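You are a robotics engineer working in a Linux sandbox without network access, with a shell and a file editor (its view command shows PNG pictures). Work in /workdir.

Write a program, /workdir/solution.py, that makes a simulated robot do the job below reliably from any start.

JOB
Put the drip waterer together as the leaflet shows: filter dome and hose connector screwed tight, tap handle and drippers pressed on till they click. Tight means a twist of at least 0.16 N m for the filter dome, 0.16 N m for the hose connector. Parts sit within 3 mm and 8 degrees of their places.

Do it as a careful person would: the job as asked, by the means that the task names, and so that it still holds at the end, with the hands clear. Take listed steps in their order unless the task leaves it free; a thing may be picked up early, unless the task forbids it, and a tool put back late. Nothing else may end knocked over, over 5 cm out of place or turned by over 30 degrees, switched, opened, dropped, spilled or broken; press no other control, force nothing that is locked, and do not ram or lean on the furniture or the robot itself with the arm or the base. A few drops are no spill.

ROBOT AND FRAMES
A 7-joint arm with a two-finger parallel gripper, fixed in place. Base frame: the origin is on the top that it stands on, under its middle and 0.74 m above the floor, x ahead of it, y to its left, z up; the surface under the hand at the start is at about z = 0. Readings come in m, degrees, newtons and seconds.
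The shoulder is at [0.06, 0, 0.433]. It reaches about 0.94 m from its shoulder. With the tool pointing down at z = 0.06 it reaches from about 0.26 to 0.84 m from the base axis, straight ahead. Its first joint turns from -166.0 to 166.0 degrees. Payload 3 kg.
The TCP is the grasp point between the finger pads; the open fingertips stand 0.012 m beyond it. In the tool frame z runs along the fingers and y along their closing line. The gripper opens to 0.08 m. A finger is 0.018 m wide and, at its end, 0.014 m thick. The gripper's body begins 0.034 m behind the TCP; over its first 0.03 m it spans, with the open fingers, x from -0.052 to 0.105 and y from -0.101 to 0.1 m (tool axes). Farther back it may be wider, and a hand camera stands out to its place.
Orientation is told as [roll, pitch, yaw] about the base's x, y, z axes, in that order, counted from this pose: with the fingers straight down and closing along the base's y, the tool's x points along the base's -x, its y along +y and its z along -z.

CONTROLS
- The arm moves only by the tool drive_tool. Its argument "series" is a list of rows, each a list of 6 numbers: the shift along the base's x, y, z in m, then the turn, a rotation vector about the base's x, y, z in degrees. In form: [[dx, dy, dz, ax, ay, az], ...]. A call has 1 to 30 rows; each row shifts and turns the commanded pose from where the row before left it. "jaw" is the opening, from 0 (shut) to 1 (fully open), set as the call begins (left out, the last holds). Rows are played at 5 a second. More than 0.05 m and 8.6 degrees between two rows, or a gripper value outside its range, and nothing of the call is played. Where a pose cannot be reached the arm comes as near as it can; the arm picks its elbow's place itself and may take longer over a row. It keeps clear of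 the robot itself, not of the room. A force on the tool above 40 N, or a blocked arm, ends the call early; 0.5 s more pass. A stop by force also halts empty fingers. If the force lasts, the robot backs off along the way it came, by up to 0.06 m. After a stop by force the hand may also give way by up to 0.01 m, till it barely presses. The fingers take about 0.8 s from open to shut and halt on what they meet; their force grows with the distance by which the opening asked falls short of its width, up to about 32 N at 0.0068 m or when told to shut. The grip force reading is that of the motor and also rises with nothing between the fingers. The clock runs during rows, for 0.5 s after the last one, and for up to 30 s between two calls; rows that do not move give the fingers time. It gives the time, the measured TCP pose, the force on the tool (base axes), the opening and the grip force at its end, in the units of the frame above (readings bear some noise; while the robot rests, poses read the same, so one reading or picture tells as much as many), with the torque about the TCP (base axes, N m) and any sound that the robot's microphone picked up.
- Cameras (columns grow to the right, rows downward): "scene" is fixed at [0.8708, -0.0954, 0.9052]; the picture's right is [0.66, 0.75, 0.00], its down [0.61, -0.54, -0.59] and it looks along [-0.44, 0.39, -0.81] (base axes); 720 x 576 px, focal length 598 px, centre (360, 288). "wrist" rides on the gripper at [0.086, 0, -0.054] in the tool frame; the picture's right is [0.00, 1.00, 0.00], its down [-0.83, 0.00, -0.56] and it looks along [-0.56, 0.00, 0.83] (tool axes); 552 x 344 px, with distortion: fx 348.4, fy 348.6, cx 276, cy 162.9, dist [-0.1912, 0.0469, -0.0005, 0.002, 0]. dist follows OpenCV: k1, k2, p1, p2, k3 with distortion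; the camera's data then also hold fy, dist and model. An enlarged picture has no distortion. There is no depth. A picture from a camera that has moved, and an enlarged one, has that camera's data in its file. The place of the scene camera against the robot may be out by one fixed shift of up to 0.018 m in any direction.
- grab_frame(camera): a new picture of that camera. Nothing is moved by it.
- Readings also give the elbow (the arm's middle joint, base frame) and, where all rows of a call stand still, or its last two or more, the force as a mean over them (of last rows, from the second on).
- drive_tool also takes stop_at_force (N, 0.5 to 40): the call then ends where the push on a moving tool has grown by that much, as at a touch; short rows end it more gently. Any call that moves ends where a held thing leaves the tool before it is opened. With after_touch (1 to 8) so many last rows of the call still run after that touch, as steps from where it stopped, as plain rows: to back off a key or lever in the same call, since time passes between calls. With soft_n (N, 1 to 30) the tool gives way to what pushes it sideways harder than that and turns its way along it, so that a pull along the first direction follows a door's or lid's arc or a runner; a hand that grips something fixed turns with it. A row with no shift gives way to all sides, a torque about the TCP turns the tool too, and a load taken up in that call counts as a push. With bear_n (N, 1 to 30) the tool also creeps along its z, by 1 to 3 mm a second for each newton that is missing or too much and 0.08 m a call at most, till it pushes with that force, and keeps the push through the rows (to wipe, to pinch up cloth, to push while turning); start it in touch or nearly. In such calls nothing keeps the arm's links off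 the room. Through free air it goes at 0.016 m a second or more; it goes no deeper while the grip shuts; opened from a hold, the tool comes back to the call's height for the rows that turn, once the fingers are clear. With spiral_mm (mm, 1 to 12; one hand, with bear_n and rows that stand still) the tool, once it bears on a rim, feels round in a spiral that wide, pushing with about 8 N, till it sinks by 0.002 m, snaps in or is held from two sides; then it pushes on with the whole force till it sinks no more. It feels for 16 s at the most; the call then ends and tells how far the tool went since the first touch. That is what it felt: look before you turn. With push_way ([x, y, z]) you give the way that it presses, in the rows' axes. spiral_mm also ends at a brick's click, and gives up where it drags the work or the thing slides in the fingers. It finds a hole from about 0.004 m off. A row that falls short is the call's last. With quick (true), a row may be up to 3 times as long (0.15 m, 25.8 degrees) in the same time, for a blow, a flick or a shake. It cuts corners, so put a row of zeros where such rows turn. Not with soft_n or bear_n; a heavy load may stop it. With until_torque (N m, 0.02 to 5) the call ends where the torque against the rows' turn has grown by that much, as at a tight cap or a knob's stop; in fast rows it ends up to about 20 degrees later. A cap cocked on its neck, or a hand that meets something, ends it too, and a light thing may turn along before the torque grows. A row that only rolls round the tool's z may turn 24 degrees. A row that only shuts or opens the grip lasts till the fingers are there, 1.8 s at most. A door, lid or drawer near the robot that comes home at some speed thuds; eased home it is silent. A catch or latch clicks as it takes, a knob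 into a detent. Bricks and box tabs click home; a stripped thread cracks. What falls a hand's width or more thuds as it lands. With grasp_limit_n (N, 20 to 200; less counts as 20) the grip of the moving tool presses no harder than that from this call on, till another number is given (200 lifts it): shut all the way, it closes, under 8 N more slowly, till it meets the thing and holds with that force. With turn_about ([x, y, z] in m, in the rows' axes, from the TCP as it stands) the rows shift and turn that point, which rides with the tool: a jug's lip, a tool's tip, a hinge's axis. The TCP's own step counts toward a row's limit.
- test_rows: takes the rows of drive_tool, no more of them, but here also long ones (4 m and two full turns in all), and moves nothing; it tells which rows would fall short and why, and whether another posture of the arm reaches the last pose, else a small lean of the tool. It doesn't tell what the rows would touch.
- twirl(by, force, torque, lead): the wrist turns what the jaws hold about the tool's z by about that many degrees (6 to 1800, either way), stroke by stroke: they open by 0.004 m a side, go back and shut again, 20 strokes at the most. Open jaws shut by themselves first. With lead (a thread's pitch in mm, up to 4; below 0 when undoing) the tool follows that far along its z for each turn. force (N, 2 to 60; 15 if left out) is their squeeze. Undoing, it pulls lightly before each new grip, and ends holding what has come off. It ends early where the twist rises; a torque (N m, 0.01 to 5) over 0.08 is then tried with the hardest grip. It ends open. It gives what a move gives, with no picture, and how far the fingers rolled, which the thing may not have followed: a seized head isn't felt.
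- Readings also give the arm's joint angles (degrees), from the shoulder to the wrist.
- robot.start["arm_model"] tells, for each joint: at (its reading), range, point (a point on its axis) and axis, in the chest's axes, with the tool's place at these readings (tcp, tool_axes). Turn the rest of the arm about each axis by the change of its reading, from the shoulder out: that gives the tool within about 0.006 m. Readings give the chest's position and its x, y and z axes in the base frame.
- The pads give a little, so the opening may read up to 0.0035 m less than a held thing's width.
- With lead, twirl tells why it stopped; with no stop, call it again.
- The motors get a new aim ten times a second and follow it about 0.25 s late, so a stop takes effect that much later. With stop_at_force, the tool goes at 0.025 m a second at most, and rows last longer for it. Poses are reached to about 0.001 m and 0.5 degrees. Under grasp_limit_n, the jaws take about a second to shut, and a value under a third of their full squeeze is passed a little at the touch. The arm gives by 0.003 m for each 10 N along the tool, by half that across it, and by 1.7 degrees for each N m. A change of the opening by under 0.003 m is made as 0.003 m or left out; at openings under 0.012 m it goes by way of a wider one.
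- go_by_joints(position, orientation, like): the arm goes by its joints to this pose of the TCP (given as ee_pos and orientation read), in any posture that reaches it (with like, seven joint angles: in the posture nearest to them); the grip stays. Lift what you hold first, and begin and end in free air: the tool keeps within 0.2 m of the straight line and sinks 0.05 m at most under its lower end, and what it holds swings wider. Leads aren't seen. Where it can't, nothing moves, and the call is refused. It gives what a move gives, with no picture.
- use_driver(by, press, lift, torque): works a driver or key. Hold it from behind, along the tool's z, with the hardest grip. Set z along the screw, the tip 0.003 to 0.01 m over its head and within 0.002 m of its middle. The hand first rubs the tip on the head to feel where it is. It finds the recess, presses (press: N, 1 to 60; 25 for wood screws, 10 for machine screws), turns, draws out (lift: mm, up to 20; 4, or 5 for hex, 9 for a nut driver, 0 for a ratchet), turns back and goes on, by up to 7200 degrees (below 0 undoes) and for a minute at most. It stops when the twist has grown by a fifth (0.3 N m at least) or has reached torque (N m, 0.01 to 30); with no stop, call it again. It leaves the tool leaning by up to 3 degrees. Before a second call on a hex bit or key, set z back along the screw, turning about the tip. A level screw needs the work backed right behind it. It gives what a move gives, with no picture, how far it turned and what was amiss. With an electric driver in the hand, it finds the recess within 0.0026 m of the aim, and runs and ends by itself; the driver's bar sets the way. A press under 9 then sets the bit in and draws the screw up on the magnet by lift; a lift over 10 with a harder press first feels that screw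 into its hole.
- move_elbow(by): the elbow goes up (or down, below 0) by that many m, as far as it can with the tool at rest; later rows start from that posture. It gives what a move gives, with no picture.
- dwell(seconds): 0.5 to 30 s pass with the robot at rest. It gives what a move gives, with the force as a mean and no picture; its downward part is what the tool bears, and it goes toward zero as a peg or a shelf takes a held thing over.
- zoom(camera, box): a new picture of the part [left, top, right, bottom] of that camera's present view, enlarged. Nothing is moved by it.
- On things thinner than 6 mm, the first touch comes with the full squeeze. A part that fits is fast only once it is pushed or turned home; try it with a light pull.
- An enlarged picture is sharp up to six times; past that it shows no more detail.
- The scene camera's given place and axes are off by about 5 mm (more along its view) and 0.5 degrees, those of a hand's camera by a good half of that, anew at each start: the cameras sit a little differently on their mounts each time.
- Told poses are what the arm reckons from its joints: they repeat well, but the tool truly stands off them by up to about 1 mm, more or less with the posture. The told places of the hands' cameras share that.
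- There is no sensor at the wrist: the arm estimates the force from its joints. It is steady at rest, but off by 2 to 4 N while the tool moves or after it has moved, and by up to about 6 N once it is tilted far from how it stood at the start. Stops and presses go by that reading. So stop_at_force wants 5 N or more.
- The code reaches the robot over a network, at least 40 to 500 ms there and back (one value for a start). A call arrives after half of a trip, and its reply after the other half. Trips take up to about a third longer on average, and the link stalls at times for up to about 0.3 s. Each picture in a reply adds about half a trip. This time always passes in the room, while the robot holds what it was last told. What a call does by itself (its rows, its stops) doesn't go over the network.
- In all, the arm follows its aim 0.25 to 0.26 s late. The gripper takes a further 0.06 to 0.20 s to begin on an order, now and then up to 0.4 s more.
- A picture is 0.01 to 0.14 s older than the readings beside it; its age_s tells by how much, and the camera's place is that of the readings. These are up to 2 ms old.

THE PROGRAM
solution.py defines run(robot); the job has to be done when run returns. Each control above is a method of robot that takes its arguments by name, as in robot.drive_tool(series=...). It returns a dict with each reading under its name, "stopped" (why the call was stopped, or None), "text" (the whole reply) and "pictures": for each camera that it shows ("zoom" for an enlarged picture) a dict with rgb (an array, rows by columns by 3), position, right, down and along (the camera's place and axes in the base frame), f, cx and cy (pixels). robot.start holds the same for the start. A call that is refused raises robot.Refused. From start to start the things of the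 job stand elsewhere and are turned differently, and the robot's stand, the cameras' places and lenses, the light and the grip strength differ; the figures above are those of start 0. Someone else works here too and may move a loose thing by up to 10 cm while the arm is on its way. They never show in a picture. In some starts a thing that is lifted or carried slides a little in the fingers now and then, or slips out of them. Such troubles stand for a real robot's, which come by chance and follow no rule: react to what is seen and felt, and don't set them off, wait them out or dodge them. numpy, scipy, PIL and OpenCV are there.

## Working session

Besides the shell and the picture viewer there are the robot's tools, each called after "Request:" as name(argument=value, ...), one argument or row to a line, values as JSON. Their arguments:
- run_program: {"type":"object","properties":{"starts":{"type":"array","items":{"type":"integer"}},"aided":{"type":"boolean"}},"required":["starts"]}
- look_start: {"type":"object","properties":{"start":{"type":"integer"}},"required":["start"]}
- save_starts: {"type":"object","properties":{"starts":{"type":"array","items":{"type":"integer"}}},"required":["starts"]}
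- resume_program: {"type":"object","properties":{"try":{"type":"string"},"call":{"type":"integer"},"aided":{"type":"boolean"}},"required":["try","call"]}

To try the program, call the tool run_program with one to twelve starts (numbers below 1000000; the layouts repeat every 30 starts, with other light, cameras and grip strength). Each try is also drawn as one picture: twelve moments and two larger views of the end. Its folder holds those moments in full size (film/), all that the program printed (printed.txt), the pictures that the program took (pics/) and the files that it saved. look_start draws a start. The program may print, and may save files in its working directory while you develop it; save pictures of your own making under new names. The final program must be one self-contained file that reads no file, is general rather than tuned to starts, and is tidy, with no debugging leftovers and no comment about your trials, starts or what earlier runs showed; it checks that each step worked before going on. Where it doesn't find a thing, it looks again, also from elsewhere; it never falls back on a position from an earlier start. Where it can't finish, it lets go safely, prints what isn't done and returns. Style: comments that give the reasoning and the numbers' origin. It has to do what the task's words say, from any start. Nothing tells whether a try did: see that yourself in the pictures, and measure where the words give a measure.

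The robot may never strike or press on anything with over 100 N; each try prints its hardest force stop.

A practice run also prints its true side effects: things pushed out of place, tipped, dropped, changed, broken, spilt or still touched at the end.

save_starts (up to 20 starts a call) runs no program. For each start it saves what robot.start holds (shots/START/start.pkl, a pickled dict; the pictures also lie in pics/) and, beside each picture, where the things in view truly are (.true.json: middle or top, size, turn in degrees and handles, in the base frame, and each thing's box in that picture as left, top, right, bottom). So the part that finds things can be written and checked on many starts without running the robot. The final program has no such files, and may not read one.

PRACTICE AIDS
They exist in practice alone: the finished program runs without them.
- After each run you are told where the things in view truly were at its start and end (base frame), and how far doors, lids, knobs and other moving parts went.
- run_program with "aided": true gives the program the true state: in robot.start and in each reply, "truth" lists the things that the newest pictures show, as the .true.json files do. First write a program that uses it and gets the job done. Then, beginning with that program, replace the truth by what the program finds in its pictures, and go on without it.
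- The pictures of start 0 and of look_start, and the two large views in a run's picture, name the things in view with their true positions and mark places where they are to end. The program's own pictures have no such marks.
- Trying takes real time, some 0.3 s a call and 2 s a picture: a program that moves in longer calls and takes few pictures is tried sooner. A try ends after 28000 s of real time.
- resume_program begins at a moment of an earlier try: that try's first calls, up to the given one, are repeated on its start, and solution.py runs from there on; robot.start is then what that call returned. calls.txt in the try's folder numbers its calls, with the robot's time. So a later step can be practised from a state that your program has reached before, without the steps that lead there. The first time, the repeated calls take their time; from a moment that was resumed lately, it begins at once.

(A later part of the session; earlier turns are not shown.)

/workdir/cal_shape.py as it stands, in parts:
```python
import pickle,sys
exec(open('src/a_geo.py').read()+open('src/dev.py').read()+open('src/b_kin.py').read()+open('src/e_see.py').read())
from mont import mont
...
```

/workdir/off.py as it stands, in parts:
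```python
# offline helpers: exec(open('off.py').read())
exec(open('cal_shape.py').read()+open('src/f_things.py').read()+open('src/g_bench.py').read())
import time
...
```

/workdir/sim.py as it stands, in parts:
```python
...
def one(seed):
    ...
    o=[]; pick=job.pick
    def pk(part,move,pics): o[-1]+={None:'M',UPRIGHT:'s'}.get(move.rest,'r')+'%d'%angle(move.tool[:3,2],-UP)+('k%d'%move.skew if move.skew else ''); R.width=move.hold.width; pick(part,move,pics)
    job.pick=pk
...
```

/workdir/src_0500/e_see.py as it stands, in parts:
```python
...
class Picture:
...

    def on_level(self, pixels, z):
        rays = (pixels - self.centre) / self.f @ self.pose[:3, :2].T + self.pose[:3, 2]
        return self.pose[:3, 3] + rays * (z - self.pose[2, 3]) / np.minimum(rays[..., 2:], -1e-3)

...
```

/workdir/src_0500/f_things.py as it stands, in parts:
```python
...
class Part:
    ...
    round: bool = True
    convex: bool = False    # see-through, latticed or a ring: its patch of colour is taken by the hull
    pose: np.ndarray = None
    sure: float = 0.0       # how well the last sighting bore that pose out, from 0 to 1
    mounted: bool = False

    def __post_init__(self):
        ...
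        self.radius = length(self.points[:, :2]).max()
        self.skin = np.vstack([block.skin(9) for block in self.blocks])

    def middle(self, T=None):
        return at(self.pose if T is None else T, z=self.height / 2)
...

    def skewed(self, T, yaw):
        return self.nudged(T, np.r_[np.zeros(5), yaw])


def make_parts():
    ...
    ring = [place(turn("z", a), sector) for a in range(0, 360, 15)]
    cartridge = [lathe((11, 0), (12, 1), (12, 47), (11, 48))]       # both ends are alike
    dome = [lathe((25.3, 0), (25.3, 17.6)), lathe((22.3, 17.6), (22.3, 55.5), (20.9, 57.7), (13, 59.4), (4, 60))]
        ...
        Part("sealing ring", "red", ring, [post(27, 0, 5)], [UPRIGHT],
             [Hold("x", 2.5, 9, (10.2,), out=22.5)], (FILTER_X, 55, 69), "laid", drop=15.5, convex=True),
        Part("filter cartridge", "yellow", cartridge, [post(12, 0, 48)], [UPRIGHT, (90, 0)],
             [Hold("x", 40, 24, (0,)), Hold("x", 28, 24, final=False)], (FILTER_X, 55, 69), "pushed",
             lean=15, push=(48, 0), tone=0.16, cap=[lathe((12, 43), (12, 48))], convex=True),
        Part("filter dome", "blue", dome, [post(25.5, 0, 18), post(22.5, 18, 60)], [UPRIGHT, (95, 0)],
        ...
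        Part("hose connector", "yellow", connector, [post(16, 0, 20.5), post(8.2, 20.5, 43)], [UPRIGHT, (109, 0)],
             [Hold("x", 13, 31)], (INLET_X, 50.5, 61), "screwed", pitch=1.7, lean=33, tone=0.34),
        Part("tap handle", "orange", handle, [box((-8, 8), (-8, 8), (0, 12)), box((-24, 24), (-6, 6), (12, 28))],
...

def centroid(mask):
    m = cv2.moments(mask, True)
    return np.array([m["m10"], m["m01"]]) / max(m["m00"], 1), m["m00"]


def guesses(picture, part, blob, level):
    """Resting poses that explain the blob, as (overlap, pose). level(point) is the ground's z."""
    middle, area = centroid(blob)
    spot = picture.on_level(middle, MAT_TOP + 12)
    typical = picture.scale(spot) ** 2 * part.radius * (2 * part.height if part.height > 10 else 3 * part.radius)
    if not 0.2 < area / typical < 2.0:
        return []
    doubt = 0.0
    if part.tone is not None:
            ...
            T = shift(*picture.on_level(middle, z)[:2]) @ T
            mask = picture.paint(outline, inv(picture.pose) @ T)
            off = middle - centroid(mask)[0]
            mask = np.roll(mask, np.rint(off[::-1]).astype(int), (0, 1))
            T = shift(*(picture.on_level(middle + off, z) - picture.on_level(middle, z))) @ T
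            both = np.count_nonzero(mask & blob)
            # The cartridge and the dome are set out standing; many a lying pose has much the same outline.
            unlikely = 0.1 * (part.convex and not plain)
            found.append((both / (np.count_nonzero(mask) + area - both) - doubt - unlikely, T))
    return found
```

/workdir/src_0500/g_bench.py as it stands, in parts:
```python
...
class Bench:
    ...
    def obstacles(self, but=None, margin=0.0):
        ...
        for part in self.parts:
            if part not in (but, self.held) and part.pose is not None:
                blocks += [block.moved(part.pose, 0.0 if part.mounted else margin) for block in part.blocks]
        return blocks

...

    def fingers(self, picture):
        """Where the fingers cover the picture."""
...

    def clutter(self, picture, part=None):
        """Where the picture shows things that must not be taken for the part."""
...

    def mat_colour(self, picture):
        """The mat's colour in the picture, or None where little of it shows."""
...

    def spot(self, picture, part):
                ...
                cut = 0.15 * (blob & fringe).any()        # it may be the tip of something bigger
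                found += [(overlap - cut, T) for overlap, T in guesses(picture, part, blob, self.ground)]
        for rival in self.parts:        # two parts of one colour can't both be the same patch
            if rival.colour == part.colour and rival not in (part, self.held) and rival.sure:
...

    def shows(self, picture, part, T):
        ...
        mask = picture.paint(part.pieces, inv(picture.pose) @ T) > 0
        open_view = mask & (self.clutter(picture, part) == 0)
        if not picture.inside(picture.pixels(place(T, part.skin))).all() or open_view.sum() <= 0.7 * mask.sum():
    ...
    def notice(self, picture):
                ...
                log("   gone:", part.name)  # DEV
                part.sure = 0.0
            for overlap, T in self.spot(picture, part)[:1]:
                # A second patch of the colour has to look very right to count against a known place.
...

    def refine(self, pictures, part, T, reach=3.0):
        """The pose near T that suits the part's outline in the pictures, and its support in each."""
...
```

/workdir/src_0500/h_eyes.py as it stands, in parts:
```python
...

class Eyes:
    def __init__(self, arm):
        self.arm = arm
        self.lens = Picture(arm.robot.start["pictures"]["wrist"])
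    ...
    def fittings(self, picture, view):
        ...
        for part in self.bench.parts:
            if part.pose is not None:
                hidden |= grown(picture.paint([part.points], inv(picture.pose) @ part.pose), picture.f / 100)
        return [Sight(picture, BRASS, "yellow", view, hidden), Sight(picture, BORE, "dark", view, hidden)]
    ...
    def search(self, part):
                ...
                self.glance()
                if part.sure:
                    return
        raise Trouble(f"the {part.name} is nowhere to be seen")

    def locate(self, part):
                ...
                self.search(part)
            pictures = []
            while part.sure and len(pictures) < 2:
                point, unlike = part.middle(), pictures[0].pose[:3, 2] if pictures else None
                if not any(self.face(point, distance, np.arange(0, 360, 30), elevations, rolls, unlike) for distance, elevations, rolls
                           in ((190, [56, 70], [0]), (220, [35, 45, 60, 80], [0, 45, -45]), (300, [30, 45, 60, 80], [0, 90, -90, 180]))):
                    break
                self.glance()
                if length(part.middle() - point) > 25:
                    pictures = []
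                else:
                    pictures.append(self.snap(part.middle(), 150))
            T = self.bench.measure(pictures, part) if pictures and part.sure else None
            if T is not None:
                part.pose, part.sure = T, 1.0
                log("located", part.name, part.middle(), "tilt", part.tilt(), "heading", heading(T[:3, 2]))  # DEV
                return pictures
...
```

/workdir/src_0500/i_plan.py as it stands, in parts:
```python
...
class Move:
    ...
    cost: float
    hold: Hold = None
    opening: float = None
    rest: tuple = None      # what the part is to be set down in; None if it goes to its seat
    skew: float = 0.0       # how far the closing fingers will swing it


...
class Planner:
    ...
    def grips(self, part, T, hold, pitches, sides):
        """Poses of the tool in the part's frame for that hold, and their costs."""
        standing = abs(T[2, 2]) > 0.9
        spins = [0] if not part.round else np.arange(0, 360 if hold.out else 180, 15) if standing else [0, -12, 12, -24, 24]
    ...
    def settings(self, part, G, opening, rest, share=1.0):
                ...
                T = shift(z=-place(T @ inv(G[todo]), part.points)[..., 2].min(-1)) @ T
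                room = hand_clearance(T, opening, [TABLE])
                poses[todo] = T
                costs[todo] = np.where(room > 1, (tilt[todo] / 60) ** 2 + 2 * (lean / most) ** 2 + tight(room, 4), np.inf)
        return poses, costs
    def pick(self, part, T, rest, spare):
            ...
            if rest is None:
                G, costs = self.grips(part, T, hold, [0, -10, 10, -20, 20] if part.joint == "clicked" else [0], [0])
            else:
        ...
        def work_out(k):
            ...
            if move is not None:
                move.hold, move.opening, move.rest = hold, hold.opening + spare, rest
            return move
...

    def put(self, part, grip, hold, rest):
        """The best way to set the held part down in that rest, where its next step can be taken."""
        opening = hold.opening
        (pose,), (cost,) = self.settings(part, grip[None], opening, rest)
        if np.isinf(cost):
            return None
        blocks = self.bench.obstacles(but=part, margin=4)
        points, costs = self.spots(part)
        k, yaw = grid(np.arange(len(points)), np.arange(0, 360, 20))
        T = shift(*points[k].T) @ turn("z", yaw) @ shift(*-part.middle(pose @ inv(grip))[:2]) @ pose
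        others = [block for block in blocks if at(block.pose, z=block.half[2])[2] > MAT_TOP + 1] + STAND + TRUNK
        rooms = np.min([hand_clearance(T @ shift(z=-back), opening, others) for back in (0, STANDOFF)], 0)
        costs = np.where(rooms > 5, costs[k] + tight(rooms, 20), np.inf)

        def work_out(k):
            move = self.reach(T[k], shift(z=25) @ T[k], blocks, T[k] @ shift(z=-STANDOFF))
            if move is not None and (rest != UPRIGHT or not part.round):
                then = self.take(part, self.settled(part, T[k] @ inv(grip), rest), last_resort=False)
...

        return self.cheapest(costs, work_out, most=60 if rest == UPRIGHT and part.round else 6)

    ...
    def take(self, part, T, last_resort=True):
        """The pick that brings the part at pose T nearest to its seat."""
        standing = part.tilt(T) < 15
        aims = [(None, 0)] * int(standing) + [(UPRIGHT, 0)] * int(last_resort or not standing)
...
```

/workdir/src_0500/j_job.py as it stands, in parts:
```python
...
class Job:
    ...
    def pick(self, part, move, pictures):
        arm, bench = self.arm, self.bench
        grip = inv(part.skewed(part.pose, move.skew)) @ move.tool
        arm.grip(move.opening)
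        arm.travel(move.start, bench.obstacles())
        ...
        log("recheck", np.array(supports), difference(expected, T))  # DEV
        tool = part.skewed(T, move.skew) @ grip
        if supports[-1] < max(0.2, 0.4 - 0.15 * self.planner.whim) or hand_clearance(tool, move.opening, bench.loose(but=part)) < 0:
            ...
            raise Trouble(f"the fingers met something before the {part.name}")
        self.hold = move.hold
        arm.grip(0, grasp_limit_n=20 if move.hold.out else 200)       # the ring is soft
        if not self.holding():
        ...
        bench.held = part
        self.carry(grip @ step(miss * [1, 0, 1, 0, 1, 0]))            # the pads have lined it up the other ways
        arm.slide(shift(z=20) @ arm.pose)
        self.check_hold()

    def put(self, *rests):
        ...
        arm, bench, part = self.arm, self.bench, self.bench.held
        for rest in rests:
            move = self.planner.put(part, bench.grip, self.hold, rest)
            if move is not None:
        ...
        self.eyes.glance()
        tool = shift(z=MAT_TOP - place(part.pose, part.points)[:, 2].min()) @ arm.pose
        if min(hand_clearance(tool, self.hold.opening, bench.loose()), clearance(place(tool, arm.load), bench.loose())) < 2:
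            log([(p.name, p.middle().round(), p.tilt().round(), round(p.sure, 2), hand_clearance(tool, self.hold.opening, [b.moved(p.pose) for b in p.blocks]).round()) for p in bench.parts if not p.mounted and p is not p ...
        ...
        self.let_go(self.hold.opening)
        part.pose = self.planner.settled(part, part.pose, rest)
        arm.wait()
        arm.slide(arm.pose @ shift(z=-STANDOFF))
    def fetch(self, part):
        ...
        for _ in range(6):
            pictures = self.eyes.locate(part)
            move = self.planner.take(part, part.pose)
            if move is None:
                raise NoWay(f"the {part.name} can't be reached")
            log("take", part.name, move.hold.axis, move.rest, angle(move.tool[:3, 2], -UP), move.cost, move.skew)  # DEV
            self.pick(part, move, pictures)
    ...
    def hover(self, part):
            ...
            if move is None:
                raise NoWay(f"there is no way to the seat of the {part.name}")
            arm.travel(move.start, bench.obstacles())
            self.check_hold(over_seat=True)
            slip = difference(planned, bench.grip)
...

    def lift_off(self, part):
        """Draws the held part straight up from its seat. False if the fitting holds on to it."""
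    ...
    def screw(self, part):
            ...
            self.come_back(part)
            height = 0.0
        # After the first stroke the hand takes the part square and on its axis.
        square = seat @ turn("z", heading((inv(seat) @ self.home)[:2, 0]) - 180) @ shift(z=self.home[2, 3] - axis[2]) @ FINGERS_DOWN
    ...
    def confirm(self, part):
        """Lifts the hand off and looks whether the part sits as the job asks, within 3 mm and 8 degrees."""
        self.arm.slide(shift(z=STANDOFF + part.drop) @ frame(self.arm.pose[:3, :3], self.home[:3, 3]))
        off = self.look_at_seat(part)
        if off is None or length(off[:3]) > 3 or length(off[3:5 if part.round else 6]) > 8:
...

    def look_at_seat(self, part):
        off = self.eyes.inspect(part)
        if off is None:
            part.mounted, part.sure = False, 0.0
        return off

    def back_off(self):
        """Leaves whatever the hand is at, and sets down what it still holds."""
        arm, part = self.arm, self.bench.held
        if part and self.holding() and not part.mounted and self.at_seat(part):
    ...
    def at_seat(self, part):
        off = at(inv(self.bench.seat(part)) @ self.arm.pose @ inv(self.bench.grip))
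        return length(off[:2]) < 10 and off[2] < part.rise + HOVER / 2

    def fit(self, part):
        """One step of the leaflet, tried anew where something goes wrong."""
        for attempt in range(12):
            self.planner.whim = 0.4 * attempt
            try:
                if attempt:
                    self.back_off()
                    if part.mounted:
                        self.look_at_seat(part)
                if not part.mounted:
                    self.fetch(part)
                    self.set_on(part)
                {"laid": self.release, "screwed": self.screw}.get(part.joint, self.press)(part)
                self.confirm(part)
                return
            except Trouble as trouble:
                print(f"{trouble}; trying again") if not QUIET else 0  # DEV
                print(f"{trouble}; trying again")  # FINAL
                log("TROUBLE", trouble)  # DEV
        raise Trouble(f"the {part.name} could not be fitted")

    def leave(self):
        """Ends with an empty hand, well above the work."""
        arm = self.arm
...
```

View /workdir/v/a.png

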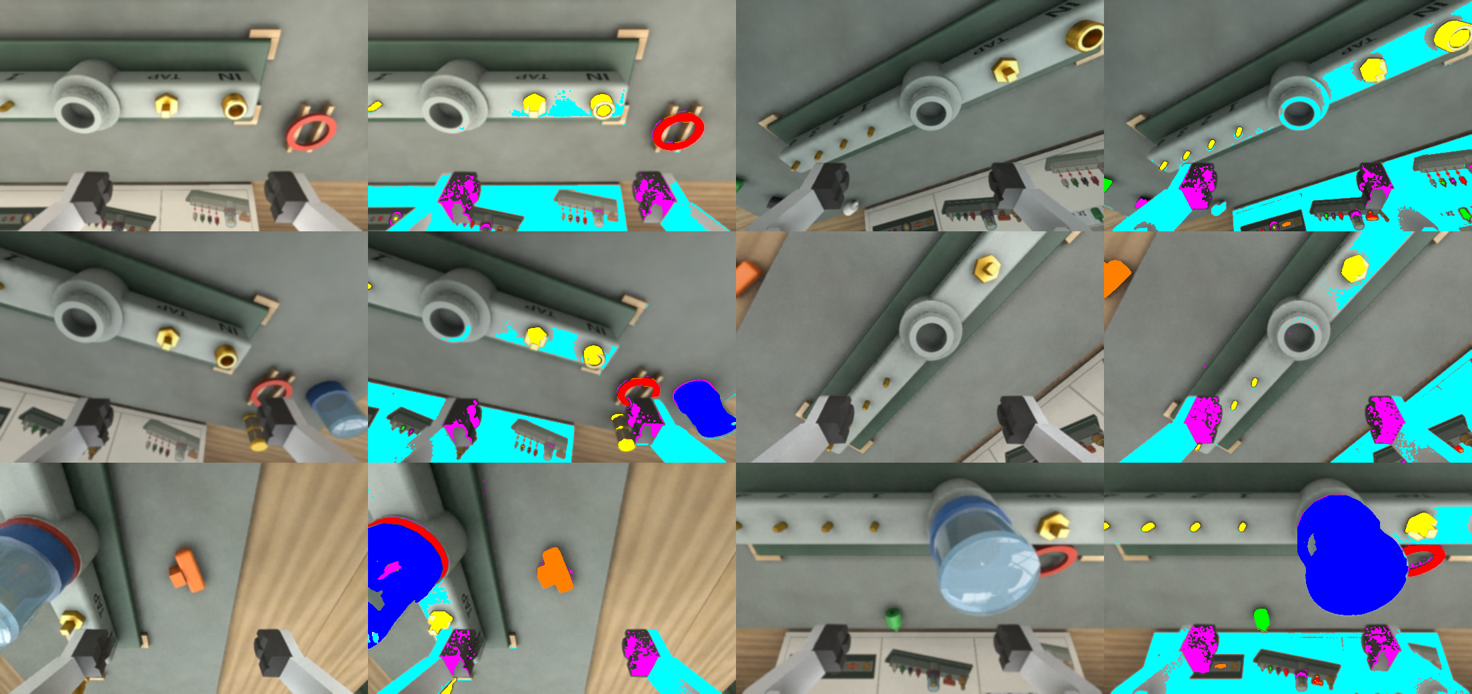

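```bash
cd /workdir && python - <<'E'
from ed import *
f='src/f_things.py'
sub(f,'''    convex: bool = False    # see-through, latticed or a ring: its patch of colour is taken by the hull
''','''    convex: bool = False    # see-through, latticed or a ring: its patch of colour is taken by the hull
    reversible: bool = False        # both its ends are alike
''')
sub(f,'''        self.skin = np.vstack([block.skin(9) for block in self.blocks])
''','''        self.skin = np.vstack([block.skin(9) for block in self.blocks])
        self.shams = []     # places where something was taken for it that a close look did not bear out
''')
sub(f,'''    def skewed(self, T, yaw):
        return self.nudged(T, np.r_[np.zeros(5), yaw])
''','''    def alike(self, T):
        """The poses that can't be told from T."""
        return [T] + [T @ shift(z=self.height) @ turn("x", 180)] * self.reversible
''')
sub(f,'''    cartridge = [lathe((11, 0), (12, 1), (12, 47), (11, 48))]       # both ends are alike''','''    cartridge = [lathe((11, 0), (12, 1), (12, 47), (11, 48))]''')
sub(f,'''"laid", drop=15.5, convex=True),''','''"laid",
             drop=15.5, convex=True, reversible=True),''')
sub(f,'''             [Hold("x", 40, 24, (0,)), Hold("x", 28, 24, final=False)], (FILTER_X, 55, 69), "pushed",
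             lean=15, push=(48, 0), tone=0.16, cap=[lathe((12, 43), (12, 48))], convex=True),''','''             [Hold("x", 40, 24, (0,)), Hold("x", 28, 24, final=False), Hold("z", 24, 48, final=False)],
             (FILTER_X, 55, 69), "pushed",
             lean=15, push=(48, 0), tone=0.16, cap=[lathe((12, 43), (12, 48))], convex=True, reversible=True),''')
sub(f,'''             [Hold("x", 13, 31)], (INLET_X, 50.5, 61), "screwed", pitch=1.7, lean=33, tone=0.34),''','''             [Hold("x", 13, 31)], (INLET_X, 50.5, 61), "screwed", pitch=1.7, lean=33, tone=0.34),''')
between(f,'def centroid(mask)','def guesses(','''def centroid(mask):
    m = cv2.moments(mask, True)
    return np.array([m["m10"], m["m01"]]) / max(m["m00"], 1), m["m00"]


def compare(blob, mask):
    """The overlap of two masks when laid middle on middle, and the shift in pixels that this takes."""
    off = centroid(blob)[0] - centroid(mask)[0]
    mask = np.roll(mask, np.rint(off[::-1]).astype(int), (0, 1))
    return np.count_nonzero(mask & blob) / np.count_nonzero(mask | blob), off


''')
sub(f,'''            mask = picture.paint(outline, inv(picture.pose) @ T)
            off = middle - centroid(mask)[0]
            mask = np.roll(mask, np.rint(off[::-1]).astype(int), (0, 1))
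            T = shift(*(picture.on_level(middle + off, z) - picture.on_level(middle, z))) @ T
            both = np.count_nonzero(mask & blob)
''','''            overlap, off = compare(blob, picture.paint(outline, inv(picture.pose) @ T))
            T = shift(*(picture.on_level(middle + off, z) - picture.on_level(middle, z))) @ T
''')
sub(f,'''            found.append((both / (np.count_nonzero(mask) + area - both) - doubt - unlikely, T))
    return found
''','''            found.append((overlap - doubt - unlikely, T))
    return found


def meeting(pictures, pixels):
    """The point nearest to the rays through one pixel of each picture."""
    rays = np.array([unit(picture.ray(pixel)) for picture, pixel in zip(pictures, pixels)])
    across = np.eye(3) - rays[:, :, None] * rays[:, None]
    return np.linalg.solve(across.sum(0), sum(A @ at(picture.pose) for A, picture in zip(across, pictures)))


def free_guesses(pictures, part, patches):
    """Poses at any slope and height that explain a blob in each of two pictures, as (overlap, pose)."""
    middles = np.array([centroid(blob)[0] for blob in patches])
    middle, found = meeting(pictures, middles), []
    for tilt in range(0, 91 if part.reversible else 181, 15):
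        ways = max(1, round(18 * np.sin(np.radians(tilt))))
        for yaw, spin in itertools.product(np.arange(ways) * 360 / ways, [0] if part.round else range(0, 180, 30)):
            T = shift(*middle) @ turn("z", yaw) @ turn("x", tilt) @ turn("z", spin) @ shift(z=-part.height / 2)
            overlaps, offs = zip(*[compare(blob, picture.paint(part.patch, inv(picture.pose) @ T))
                                   for picture, blob in zip(pictures, patches)])
            found.append((np.mean(overlaps), shift(*meeting(pictures, middles + offs) - middle) @ T))
    return found
''')
f='src/e_see.py'
sub(f,'''    def on_level(self, pixels, z):
        rays = (pixels - self.centre) / self.f @ self.pose[:3, :2].T + self.pose[:3, 2]
''','''    def ray(self, pixels):
        return (pixels - self.centre) / self.f @ self.pose[:3, :2].T + self.pose[:3, 2]

    def on_level(self, pixels, z):
        rays = self.ray(pixels)
''')

f='src/g_bench.py'
sub(f,'''            if part not in (but, self.held) and part.pose is not None:
''','''            if part not in (but, self.held) and part.sure:
''')
between(f,'    def clutter(self','    def mat_colour','''    def clutter(self, picture, part=None, T=None):
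        """Where the picture shows things that could be taken for the part, or that hide it at the pose T."""
        view, blocks = inv(picture.pose), BODY + FITTINGS
        if part:
            rays = None if T is None else place(inv(self.manifold), np.linspace(at(picture.pose), place(T, part.skin[::3]), 40)[:-2])
            alike = {"black": BODY, "white": BODY, "yellow": FITTINGS, "orange": FITTINGS}.get(part.colour, [])
            blocks = alike + [block for block in blocks if T is not None and block.distance(rays).min() < 0]
        mask = picture.paint(corners(blocks + LEAFLET), view @ self.manifold) | picture.paint(corners(STAND + TRUNK), view)
        for other in self.parts:
            if other is not part and (other.mounted or other is self.held):
                mask |= picture.paint([other.points], view @ other.pose)
        return grown(mask, picture.f / 120) | self.fingers(picture)

''')
sub(f,'''                found += [(overlap - cut, T) for overlap, T in guesses(picture, part, blob, self.ground)]
''','''                for overlap, T in guesses(picture, part, blob, self.ground):
                    found.append((overlap - cut - 0.15 * sum(length(part.middle(T) - sham) < 25 for sham in part.shams), T))
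''')
sub(f,"open_view = mask & (self.clutter(picture, part) == 0)","open_view = mask & (self.clutter(picture, part, T) == 0)")
between(f,'    def refine(self',None,'''    def refine(self, pictures, part, T):
        """The pose near T that suits the part's outline in the pictures, and its support in each."""
        # On even ground a part keeps its height and slope; at an edge, or leaning on something, it may have any.
        ways = 1.2 * max(part.radius, part.height / 2) * np.vstack([np.eye(3)[:2], -np.eye(3)[:2]])
        grounds = [self.ground(part.middle(T) + way) for way in ways]
        slope = min(abs(part.tilt(same) - sum(rest)) for rest in part.rests for same in part.alike(T))
        spread, reach = [3, 3, 0.7, 2, 2, 10] if abs(T[2, 2]) < 0.99 else [3, 3, 0.4, 0.2, 0.2, 10], 3
        if np.ptp(grounds) or slope > 5 or abs(place(T, part.points)[:, 2].min() - grounds[0]) > 2:
            spread, reach = [4, 4, 4, 7, 7, 10], 5
        # The tool stands off its told pose a little differently at each picture.
        sights = [Sight(picture, part.outline, part.colour,
                        lambda x, k=k, back=inv(picture.pose): back @ shift(*np.r_[x[6:], 0, 0, 0][3 * k:3 * k + 3]) @ part.nudged(T, x),
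                        self.clutter(picture, part, T)) for k, picture in enumerate(pictures)]
        x, _ = fit(sights, spread + [0.5] * (3 * len(pictures) - 3), reach)
        show(f"refine {part.name}", sights, x)  # DEV
        return part.nudged(T, x), [sight.support * min(1.0, sight.count / 25) for sight in sights]

    def judge(self, pictures, part, found):
        """The guess whose edges the pictures bear out best, refined, as (merit, pose); the pose is None if none holds."""
        tried, best = [], (0.0, None)
        for overlap, T in sorted(found, key=lambda guess: -guess[0]):
            if overlap < 0.4 or len(tried) == 5:
                break
            axes = slice(2 if part.round else 0, 3)         # a round part's spin makes no difference
            if all(length(part.middle(T) - part.middle(other)) > 6 or angle(same[:3, axes].T, other[:3, axes].T).max() > 40
                   for other in tried for same in part.alike(T)):
                tried.append(T)
                T, supports = self.refine(pictures, part, T)
                log("   guess", part.name, overlap, np.array(supports), part.middle(T), part.tilt(T))  # DEV
                if min(supports) > 0.5 and overlap / 2 + np.mean(supports) > best[0]:
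                    best = (overlap / 2 + np.mean(supports), T)
        return best

    def measure(self, pictures, part):
        """The part's pose from close pictures, or None."""
        merit, T = self.judge(pictures, part, sum((self.spot(picture, part) for picture in pictures), []))
        if merit < 1.1 and len(pictures) == 2:      # a part that has fallen may lean on something or lie on top of it
            patches = []
            for picture in pictures:
                near = grown(picture.paint([part.points], inv(picture.pose) @ part.pose), 8 * picture.scale(part.middle()))
                patches.append(max(blobs(picture, part, self.clutter(picture, part)), key=lambda blob: (blob & near).sum(), default=None))
            if all(blob is not None for blob in patches):
                other = self.judge(pictures, part, free_guesses(pictures, part, patches))
                log("   free", merit, other[0])  # DEV
                T = other[1] if other[0] > merit + 0.12 else T
        return T


''')
E
grep -h "guess" runs/022_start[4-8]/log.txt | head -20; python - <<'E'
import re,glob,numpy as np,collections
# merit distribution of accepted guesses
M=collections.defaultdict(list)
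for f in glob.glob('/workdir/runs/02[12]_start*/log.txt'):
    best=0
    for l in open(f):
        m=re.match(r'\s+guess (.*?) ([\d.]+) \[([\d., ]+)\]',l)
        if m:
            s=[float(x) for x in m[3].split(',')]
            if min(s)>.5: best=max(best,float(m[2])/2+np.mean(s))
        elif l.startswith('located'): M[' '.join(l.split()[1:3])].append(best); best=0
for k,v in M.items(): print(k,len(v),np.percentile(v,[0,10,50,90]).round(2))
E
```

```text
   guess sealing ring 0.99 [0.95, 0.95] [189.4, 369.68, 21.35] 0.17
   guess filter cartridge 0.97 [0.88, 0.9] [78.26, 367.36, 31.19] 0.2
   guess filter cartridge 0.75 [0.24, 0.4] [67.52, 360.06, 15.97] 82.57
   guess filter cartridge 0.75 [0.2, 0.46] [67.44, 359.52, 16.43] 98.16
   guess filter cartridge 0.75 [0.47, 0.14] [65.24, 374.5, 12.4] 84.02
   guess filter cartridge 0.75 [0.5, 0.12] [65.01, 374.62, 12.94] 95.28
   guess filter dome 0.99 [0.77, 0.89] [120.38, 289.98, 39.56] 0.04
   guess filter dome 0.82 [0.14, 0.38] [120.82, 290.43, 31.5] 91.81
   guess filter dome 0.77 [0.2, 0.27] [118.51, 291.66, 32.01] 95.27
   guess filter dome 0.77 [0.08, 0.28] [116.48, 282.26, 31.58] 95.43
   guess filter dome 0.76 [0.07, 0.33] [121.92, 288.93, 31.05] 93.96
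   guess filter dome 0.99 [0.89, 0.88] [410.2, 185.19, 39.38] 0.37
   guess filter dome 0.83 [0.5, 0.1] [411.15, 186.6, 30.11] 91.01
   guess filter dome 0.82 [0.08, 0.38] [410.91, 185.79, 30.27] 94.55
   guess filter dome 0.77 [0.17, 0.46] [412.05, 183.81, 29.65] 88.68
   guess filter dome 0.77 [0.45, 0.13] [412.98, 186.71, 29.87] 86.71
   guess hose connector 0.85 [0.84, 0.75] [497.2, 158.26, 21.66] 107.47
   guess hose connector 0.66 [0.84, 0.79] [497.37, 157.93, 21.36] 107.07
   guess hose connector 0.62 [0.25, 0.34] [501.67, 144.7, 16.52] 109.82
   guess hose connector 0.61 [0.37, 0.18] [502.59, 157.49, 16.39] 109.58
sealing ring 14 [1.4  1.43 1.45 1.46]
filter cartridge 12 [1.27 1.32 1.37 1.43]
filter dome 21 [0.   1.08 1.32 1.38]
hose connector 27 [1.08 1.17 1.27 1.33]
tap handle 36 [1.41 1.42 1.45 1.48]
red dripper 23 [1.4  1.45 1.48 1.48]
black dripper 27 [1.14 1.22 1.3  1.39]
green dripper 27 [1.24 1.41 1.44 1.47]
white dripper 33 [1.24 1.31 1.38 1.44]
```

```bash
cd /workdir && python - <<'E'
from ed import *
f='src/g_bench.py'
sub(f,"if merit < 1.1 and","if merit < 1.2 and")
sub(f,"merit + 0.12","merit + 0.1")
f='src/h_eyes.py'
sub(f,'''            if part.pose is not None:
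                hidden |= grown(''','''            if part.sure:
                hidden |= grown(''')
sub(f,'''        raise Trouble(f"the {part.name} is nowhere to be seen")''','''        part.shams = []
        raise Lost(f"the {part.name} is nowhere to be seen")''')
sub(f,'''            pictures = []
            while part.sure and len(pictures) < 2:
                point, unlike = part.middle(), pictures[0].pose[:3, 2] if pictures else None
                if not any(self.face(point, distance, np.arange(0, 360, 30), elevations, rolls, unlike) for distance, elevations, rolls
                           in ((190, [56, 70], [0]), (220, [35, 45, 60, 80], [0, 45, -45]), (300, [30, 45, 60, 80], [0, 90, -90, 180]))):
                    break
                self.glance()
                if length(part.middle() - point) > 25:
                    pictures = []
                else:
                    pictures.append(self.snap(part.middle(), 150))
''','''            pictures = []
            for _ in range(6):
                point, unlike = part.middle(), pictures[0].pose[:3, 2] if pictures else None
                if not any(self.face(point, distance, np.arange(0, 360, 30), elevations, rolls, unlike)
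                           for distance, elevations, rolls in CLOSE_VIEWS):
                    break
                self.glance()
                moved = length(part.middle() - point) > 25
                pictures = [] if moved else pictures + [self.snap(part.middle(), 150)]
                if not part.sure or len(pictures) == 2:
                    break
''')
sub(f,'''                part.pose, part.sure = T, 1.0
                log("located"''','''                part.pose, part.sure, part.shams = T, 1.0, []
                log("located"''')
sub(f,'''            part.sure = 0.0
        raise Trouble(f"the {part.name} could not be measured")''','''            keep("unmeasured", pictures[-1]) if pictures else 0  # DEV
            part.sure = 0.0
            part.shams.append(part.middle())
        raise Trouble(f"the {part.name} could not be measured")''')
sub(f,'''

class Eyes:''','''# Distance, elevations and rolls of the camera for a close look: the best first, then for parts that are hard to get at.
CLOSE_VIEWS = [(190, [56, 70], [0]), (220, [35, 45, 60, 80], [0, 45, -45]), (300, [30, 45, 60, 80], [0, 90, -90, 180])]


class Eyes:''')

f='src/i_plan.py'
sub(f,'''    hold: Hold = None
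    opening: float = None
    rest: tuple = None      # what the part is to be set down in; None if it goes to its seat
    skew: float = 0.0       # how far the closing fingers will swing it
''','''    hold: Hold = None
    opening: float = None
    grip: np.ndarray = None     # the tool's pose in the part's frame once the fingers have closed
    rest: tuple = None          # what the part is to be set down in; None if it goes to its seat
''')
sub(f,"standing = abs(T[2, 2]) > 0.9","standing = abs(T[2, 2]) > 0.75")
sub(f,"costs[todo] = np.where(room > 1, (tilt","costs[todo] = np.where(room > -1.5, (tilt")
sub(f,'''                room = hand_clearance(T, opening, [TABLE])
''','''                room = hand_clearance(T, opening, [TABLE])      # below zero the fingertips touch down first
''')
sub(f,"move.hold, move.opening, move.rest = hold, hold.opening + spare, rest","move.hold, move.opening, move.grip, move.rest = hold, hold.opening + spare, grip, rest")
between(f,'    def put(self','        blocks = self.bench.obstacles(but=part, margin=4)','''    def put(self, part, grip, hold, rest):
        """The best way to set the held part down in that rest, where its next step can be taken.

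        With no rest, it is set down as it comes with the fingers straight down.
        """
        opening = hold.opening
        if rest is None:
            pose = shift(z=np.vstack([place(inv(grip), part.points), FINGER_POINTS])[:, 2].max()) @ FINGERS_DOWN
        else:
            (pose,), (cost,) = self.settings(part, grip[None], opening, rest)
            if np.isinf(cost):
                return None
        plan_ahead = rest is not None and (rest != UPRIGHT or not part.round)
''')
sub(f,"if move is not None and (rest != UPRIGHT or not part.round):","if move is not None and plan_ahead:")
sub(f,"most=60 if rest == UPRIGHT and part.round else 6)","most=6 if plan_ahead else 60)")
between(f,'        standing = part.tilt(T) < 15',None,'''        poses = sorted(part.alike(T), key=part.tilt)
        standing = part.tilt(poses[0]) < 40
        aims = [(None, 0)] * int(standing) + [(UPRIGHT, 0)] * int(last_resort or not standing)
        if last_resort and len(part.rests) > 1:
            # Else it is first laid down where it is easier to take. At the end of the arm's reach the
            # hand has no choice of direction; then the closing fingers swing the part into line.
            aims += [(part.rests[1], skew) for skew in (0, 12, -12, 24, -24, 36, -36)]
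        for rest, skew in aims:
            moves = [self.pick(part, part.nudged(pose, np.r_[np.zeros(5), skew]), rest, spare=abs(skew) / 3)
                     for pose in poses[:1 if standing else 2]]
            if any(moves):
                return min(filter(None, moves), key=lambda move: move.cost)
        return None
''')

f='src/j_job.py'
sub(f,'''        grip = inv(part.skewed(part.pose, move.skew)) @ move.tool
''','')
sub(f,"tool = part.skewed(T, move.skew) @ grip","tool = T @ inv(expected) @ move.tool")
sub(f,'''        self.carry(grip @ step(miss * [1, 0, 1, 0, 1, 0]))            # the pads have lined it up the other ways
        arm.slide(shift(z=20) @ arm.pose)
''','''        self.carry(move.grip @ step(miss * [1, 0, 1, 0, 1, 0]))       # the pads have lined it up the other ways
        lifted = shift(z=[20, 40, 60]) @ arm.pose                     # higher only if it had come to rest on a fitting
        arm.slide(lifted[np.argmax(clearance(place(lifted, arm.load), bench.obstacles()) > 0)])
''')
sub(f,'''        for rest in rests:
            move = self.planner.put(''','''        for rest in rests + (None,):
            move = self.planner.put(''')
sub(f,'''        tool = shift(z=MAT_TOP - place(part.pose, part.points)[:, 2].min()) @ arm.pose
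''','''        lowest = np.vstack([place(part.pose, part.points), place(arm.pose, finger_points(self.hold.opening))])[:, 2].min()
        tool = shift(z=MAT_TOP - lowest) @ arm.pose
''')
sub(f,'''        part.pose = self.planner.settled(part, part.pose, rest)
''','''        part.pose = self.planner.settled(part, part.pose, rest or part.rests[-1])
''')
sub(f,"move.cost, move.skew)  # DEV","move.cost)  # DEV")
sub(f,'''                raise NoWay(f"there is no way to the seat of the {part.name}")
            arm.travel(''','''                raise NoWay(f"there is no way to the seat of the {part.name}")
            self.home = shift(z=-part.drop) @ move.tool
            arm.travel(''')
between(f,'    def look_at_seat','    def back_off','''    def look_at_seat(self, part):
        """Finds out whether the part is on its seat, and returns how far off it is there."""
        off = self.eyes.inspect(part)
        part.mounted, part.sure = off is not None, float(off is not None)
        if part.mounted:
            part.pose = self.bench.seat(part) @ shift(z=off[2])
        return off

''')
between(f,'    def fit(self, part)','    def leave','''    def fit(self, part):
        """One step of the leaflet, tried anew where something goes wrong."""
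        self.home, failures = None, 0
        while failures < 12:
            self.planner.whim = 0.4 * failures
            try:
                if failures:
                    self.back_off()
                    # A part that has slipped out over its seat often lands right on it.
                    fallen = not part.sure and self.home is not None and length(at(part.pose - self.bench.seat(part))[:2]) < 45
                    if part.mounted or fallen:
                        self.look_at_seat(part)
                if not part.mounted:
                    self.home = None
                    self.fetch(part)
                    self.set_on(part)
                {"laid": self.release, "screwed": self.screw}.get(part.joint, self.press)(part)
                self.confirm(part)
                return
            except Trouble as trouble:
                print(f"{trouble}; trying again") if not QUIET else 0  # DEV
                print(f"{trouble}; trying again")  # FINAL
                log("TROUBLE", trouble)  # DEV
                failures += 3 if isinstance(trouble, Lost) else 1
        raise Trouble(f"the {part.name} could not be fitted")

''')
s=open('sim.py').read()
s=s.replace("+('k%d'%move.skew if move.skew else '')","")
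open('sim.py','w').write(s)
E
grep -n "skew" src/*.py | cut -c1-160; nproc; OMP_NUM_THREADS=1 timeout 560 python sim.py 0 22
```

```text
src/i_plan.py:226:            aims += [(part.rests[1], skew) for skew in (0, 12, -12, 24, -24, 36, -36)]
src/i_plan.py:227:        for rest, skew in aims:
src/i_plan.py:228:            moves = [self.pick(part, part.nudged(pose, np.r_[np.zeros(5), skew]), rest, spare=abs(skew) / 3)
2
0 ring:M0 cart:M0 dome:M0 conn:s32M0 hand:s57M9 red:s49M10 bla:s29M0 gre:r34s36M0 whi:r28s49M0 25s
1 ring:M0 cart:M0 dome:M0 conn:s49M0 hand:s28M10 red:s49M9 bla:s49M9 gre:r12s20M19 whi:s49M9 31s
2 ring:M0 cart:M0 dome:M0 conn:s32M0 hand:s57M0 red:s29M9 bla:s29M0 gre:s29M0 whi:s49M0 16s
3 ring:M0 cart:M0 dome:M0 conn:s54M0 hand:r0s49M10 red:r10s36M10 bla:s16M0 gre:s49M0 whi:s36M0 30s
4 ring:M0 cart:M0 dome:M0 conn:r0s37M0 hand:s28M0 red:r36s49M10 bla:s16M0 gre:s16M0 whi:r27s36M0 28s
5 ring:M0 cart:M0 dome:M0 conn:s29M0 hand:r4s28M9 red:s16M9 bla:s16M0 gre:s49M0 whi:s49M0 20s
6 ring:M0 cart:M0 dome:M0 conn:r0s37M0 hand:s28M0 red:s36M10 bla:r0s37M0 gre:r2s36M0 whi:s29M0 26s
7 ring:M0 cart:M0 dome:M0 conn:s37M0 hand:s28M10 red:s36M9 bla:r6s49M9 gre:s16M9 whi:s49M9 22s
8 ring:M0 cart:M0 dome:M0 conn:s32M0 hand:r0s57M0 red:s29M10 bla:s16M0 gre:r10s36M0 whi:r14s29M0 21s
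9 ring:M0 cart:M0 dome:M0 conn:s49M0 hand:s28M0 red:s29M9 bla:s16M0 gre:s16M0 whi:s29M0 13s
10 ring:M0 cart:M0 dome:M0 conn:s31M0 hand:s57M0 red:s49M9 bla:r0s49M0 gre:s36M0 whi:s49M0 24s
11 ring:M0 cart:M0 dome:M0 conn:s35M0 hand:s28M0 red:s49M10 bla:r0s36M0 gre:r30s36M0 whi:r34s36M0 24s
12 ring:M0 cart:M0 dome:M0 conn:s29M0 hand:s28M10 red:s49M9 bla:s49M9 gre:r0s37M9 whi:s16M9 30s
13 ring:M0 cart:M0 dome:M0 conn:r18s50M0 hand:r12s57M9 red:s29M9 bla:r0s36M0 gre:r0s36M0 whi:s16M0 27s
14 ring:M0 cart:M0 dome:M0 conn:r34s37M0 hand:s24M9 red:s53M10 bla:s29M0 gre:s49M0 whi:s49M0 29s
15 ring:M0 cart:M0 dome:M0 conn:s25M0 hand:s28M0 red:r36s16M10 bla:s36M0 gre:s29M0 whi:s16M0 21s
16 ring:M0 cart:M0 dome:M0 conn:r0s49M0 hand:r3s28M9 red:s41M9 bla:s49M0 gre:s49M0 whi:s36M0 22s
17 ring:M0 cart:M0 dome:M0 conn:s49M0 hand:r0s57M0 red:s37M10 bla:s29M0 gre:s29M0 whi:r14s36M0 23s
18 ring:M0 cart:M0 dome:M0 conn:r0s49M0 hand:s28M9 red:s36M9 bla:r24s49M9 gre:r0s16M9 whi:s49M9 26s
19 ring:M0 cart:M0 dome:M0 conn:s49M0 hand:r0s57M0 red:s29M10 bla:s12M0 gre:s29M0 whi:s29M0 17s
20 ring:M0 cart:s15M0 dome:M0 conn:s29M0 hand:s28M0 red:s29M9 bla:s49M0 gre:r0s29M0 whi:r0s49M0 23s
21 ring:M0 cart:M0 dome:M0 conn:r16s29M0 hand:s28M0 red:s41M9 bla:s29M0 gre:s49M0 whi:s49M0 21s
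```

```bash
cd /workdir && python - <<'E'
from ed import *
f='src/j_job.py'
sub(f,'''            self.home = shift(z=-part.drop) @ move.tool
            arm.travel(''','''            arm.travel(''')
sub(f,'''        self.hold = move.hold
        arm.grip(0,''','''        self.hold, self.home = move.hold, None
        arm.grip(0,''')
sub(f,'''            pictures = self.eyes.locate(part)
            move''','''            pictures = self.eyes.locate(part)
            part.mounted = self.bench.on_seat(part)
            if part.mounted:
                return
            move''')
sub(f,'''    def lift_off(self, part):''','''    def adopt(self, part):
        """Takes over a part that has fallen right on its seat, as if the hand had set it there."""
        self.hold = next(hold for hold in part.holds if hold.final)
        grips, costs = self.planner.grips(part, np.eye(4), self.hold, part.slants, [0])
        move = next(filter(None, (self.planner.mount(part, grip, self.hold) for grip in grips[np.argsort(costs)])), None)
        if move is None:
            raise NoWay(f"there is no way to the seat of the {part.name}")
        self.home = shift(z=-part.drop) @ move.tool

    def lift_off(self, part):''')
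sub(f,"            height = 0.0\n","            height = part.pose[2, 3] - axis[2]\n")
sub(f,'''        self.arm.slide(shift(z=STANDOFF + part.drop) @ frame(self.arm.pose[:3, :3], self.home[:3, 3]))
''','''        self.arm.slide(shift(z=max(0.0, STANDOFF + part.drop - self.height())) @ self.arm.pose)
''')
sub(f,"        self.home, failures = None, 0\n",'        self.home, self.arm.heard, failures = None, "", 0\n')
between(f,"                    # A part that has slipped out over","                {\"laid\"",'''                    if part.mounted or (not part.sure and self.bench.from_seat(part) < 45):
                        self.look_at_seat(part)
                if not part.mounted:
                    self.fetch(part)
                if self.bench.held:
                    self.set_on(part)
                elif self.home is None:
                    self.adopt(part)
''')
sub(f,'''        off = at(inv(self.bench.seat(part)) @ self.arm.pose @ inv(self.bench.grip))
        return length(off[:2]) < 10 and off[2] < part.rise + HOVER / 2
''','''        off = at(inv(self.bench.seat(part)) @ self.arm.pose @ inv(self.bench.grip))
        return self.home is not None and length(off[:2]) < 10 and off[2] < part.rise + HOVER / 2
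''')
f='src/g_bench.py'
sub(f,'''    def fingers(self''','''    def from_seat(self, part):
        """How far the part was from its seat when last seen, as seen from above."""
        return np.inf if part.pose is None else length((part.middle() - at(self.seat(part)))[:2])

    def on_seat(self, part):
        off = inv(self.seat(part)) @ min(part.alike(part.pose), key=part.tilt)
        square = part.round or abs(wrap(heading(off[:2, 0]), 180)) < 10
        return length(off[:2, 3]) < 3 and off[2, 3] < part.rim + 2 and part.tilt(off) < 8 and square

    def fingers(self''')
f='src/f_things.py'
sub(f,'''        self.shams = []''','''        self.slants = [0, -10, 10, -20, 20] if self.joint == "clicked" else [0]     # of the hand that mounts it
        self.shams = []''')
f='src/i_plan.py'
sub(f,'''[0, -10, 10, -20, 20] if part.joint == "clicked" else [0], [0])''','part.slants, [0])')
E
OMP_NUM_THREADS=1 timeout 560 python sim.py 0 2; python build.py
```

```text
0 ring:M0 cart:M0 dome:M0 conn:s32M0 hand:s57M9 red:s49M10 bla:s29M0 gre:r34s36M0 whi:r28s49M0 21s
1 ring:M0 cart:M0 dome:M0 conn:s49M0 hand:s28M10 red:s49M9 bla:s49M9 gre:r12s20M19 whi:s49M9 26s
1961 lines
```

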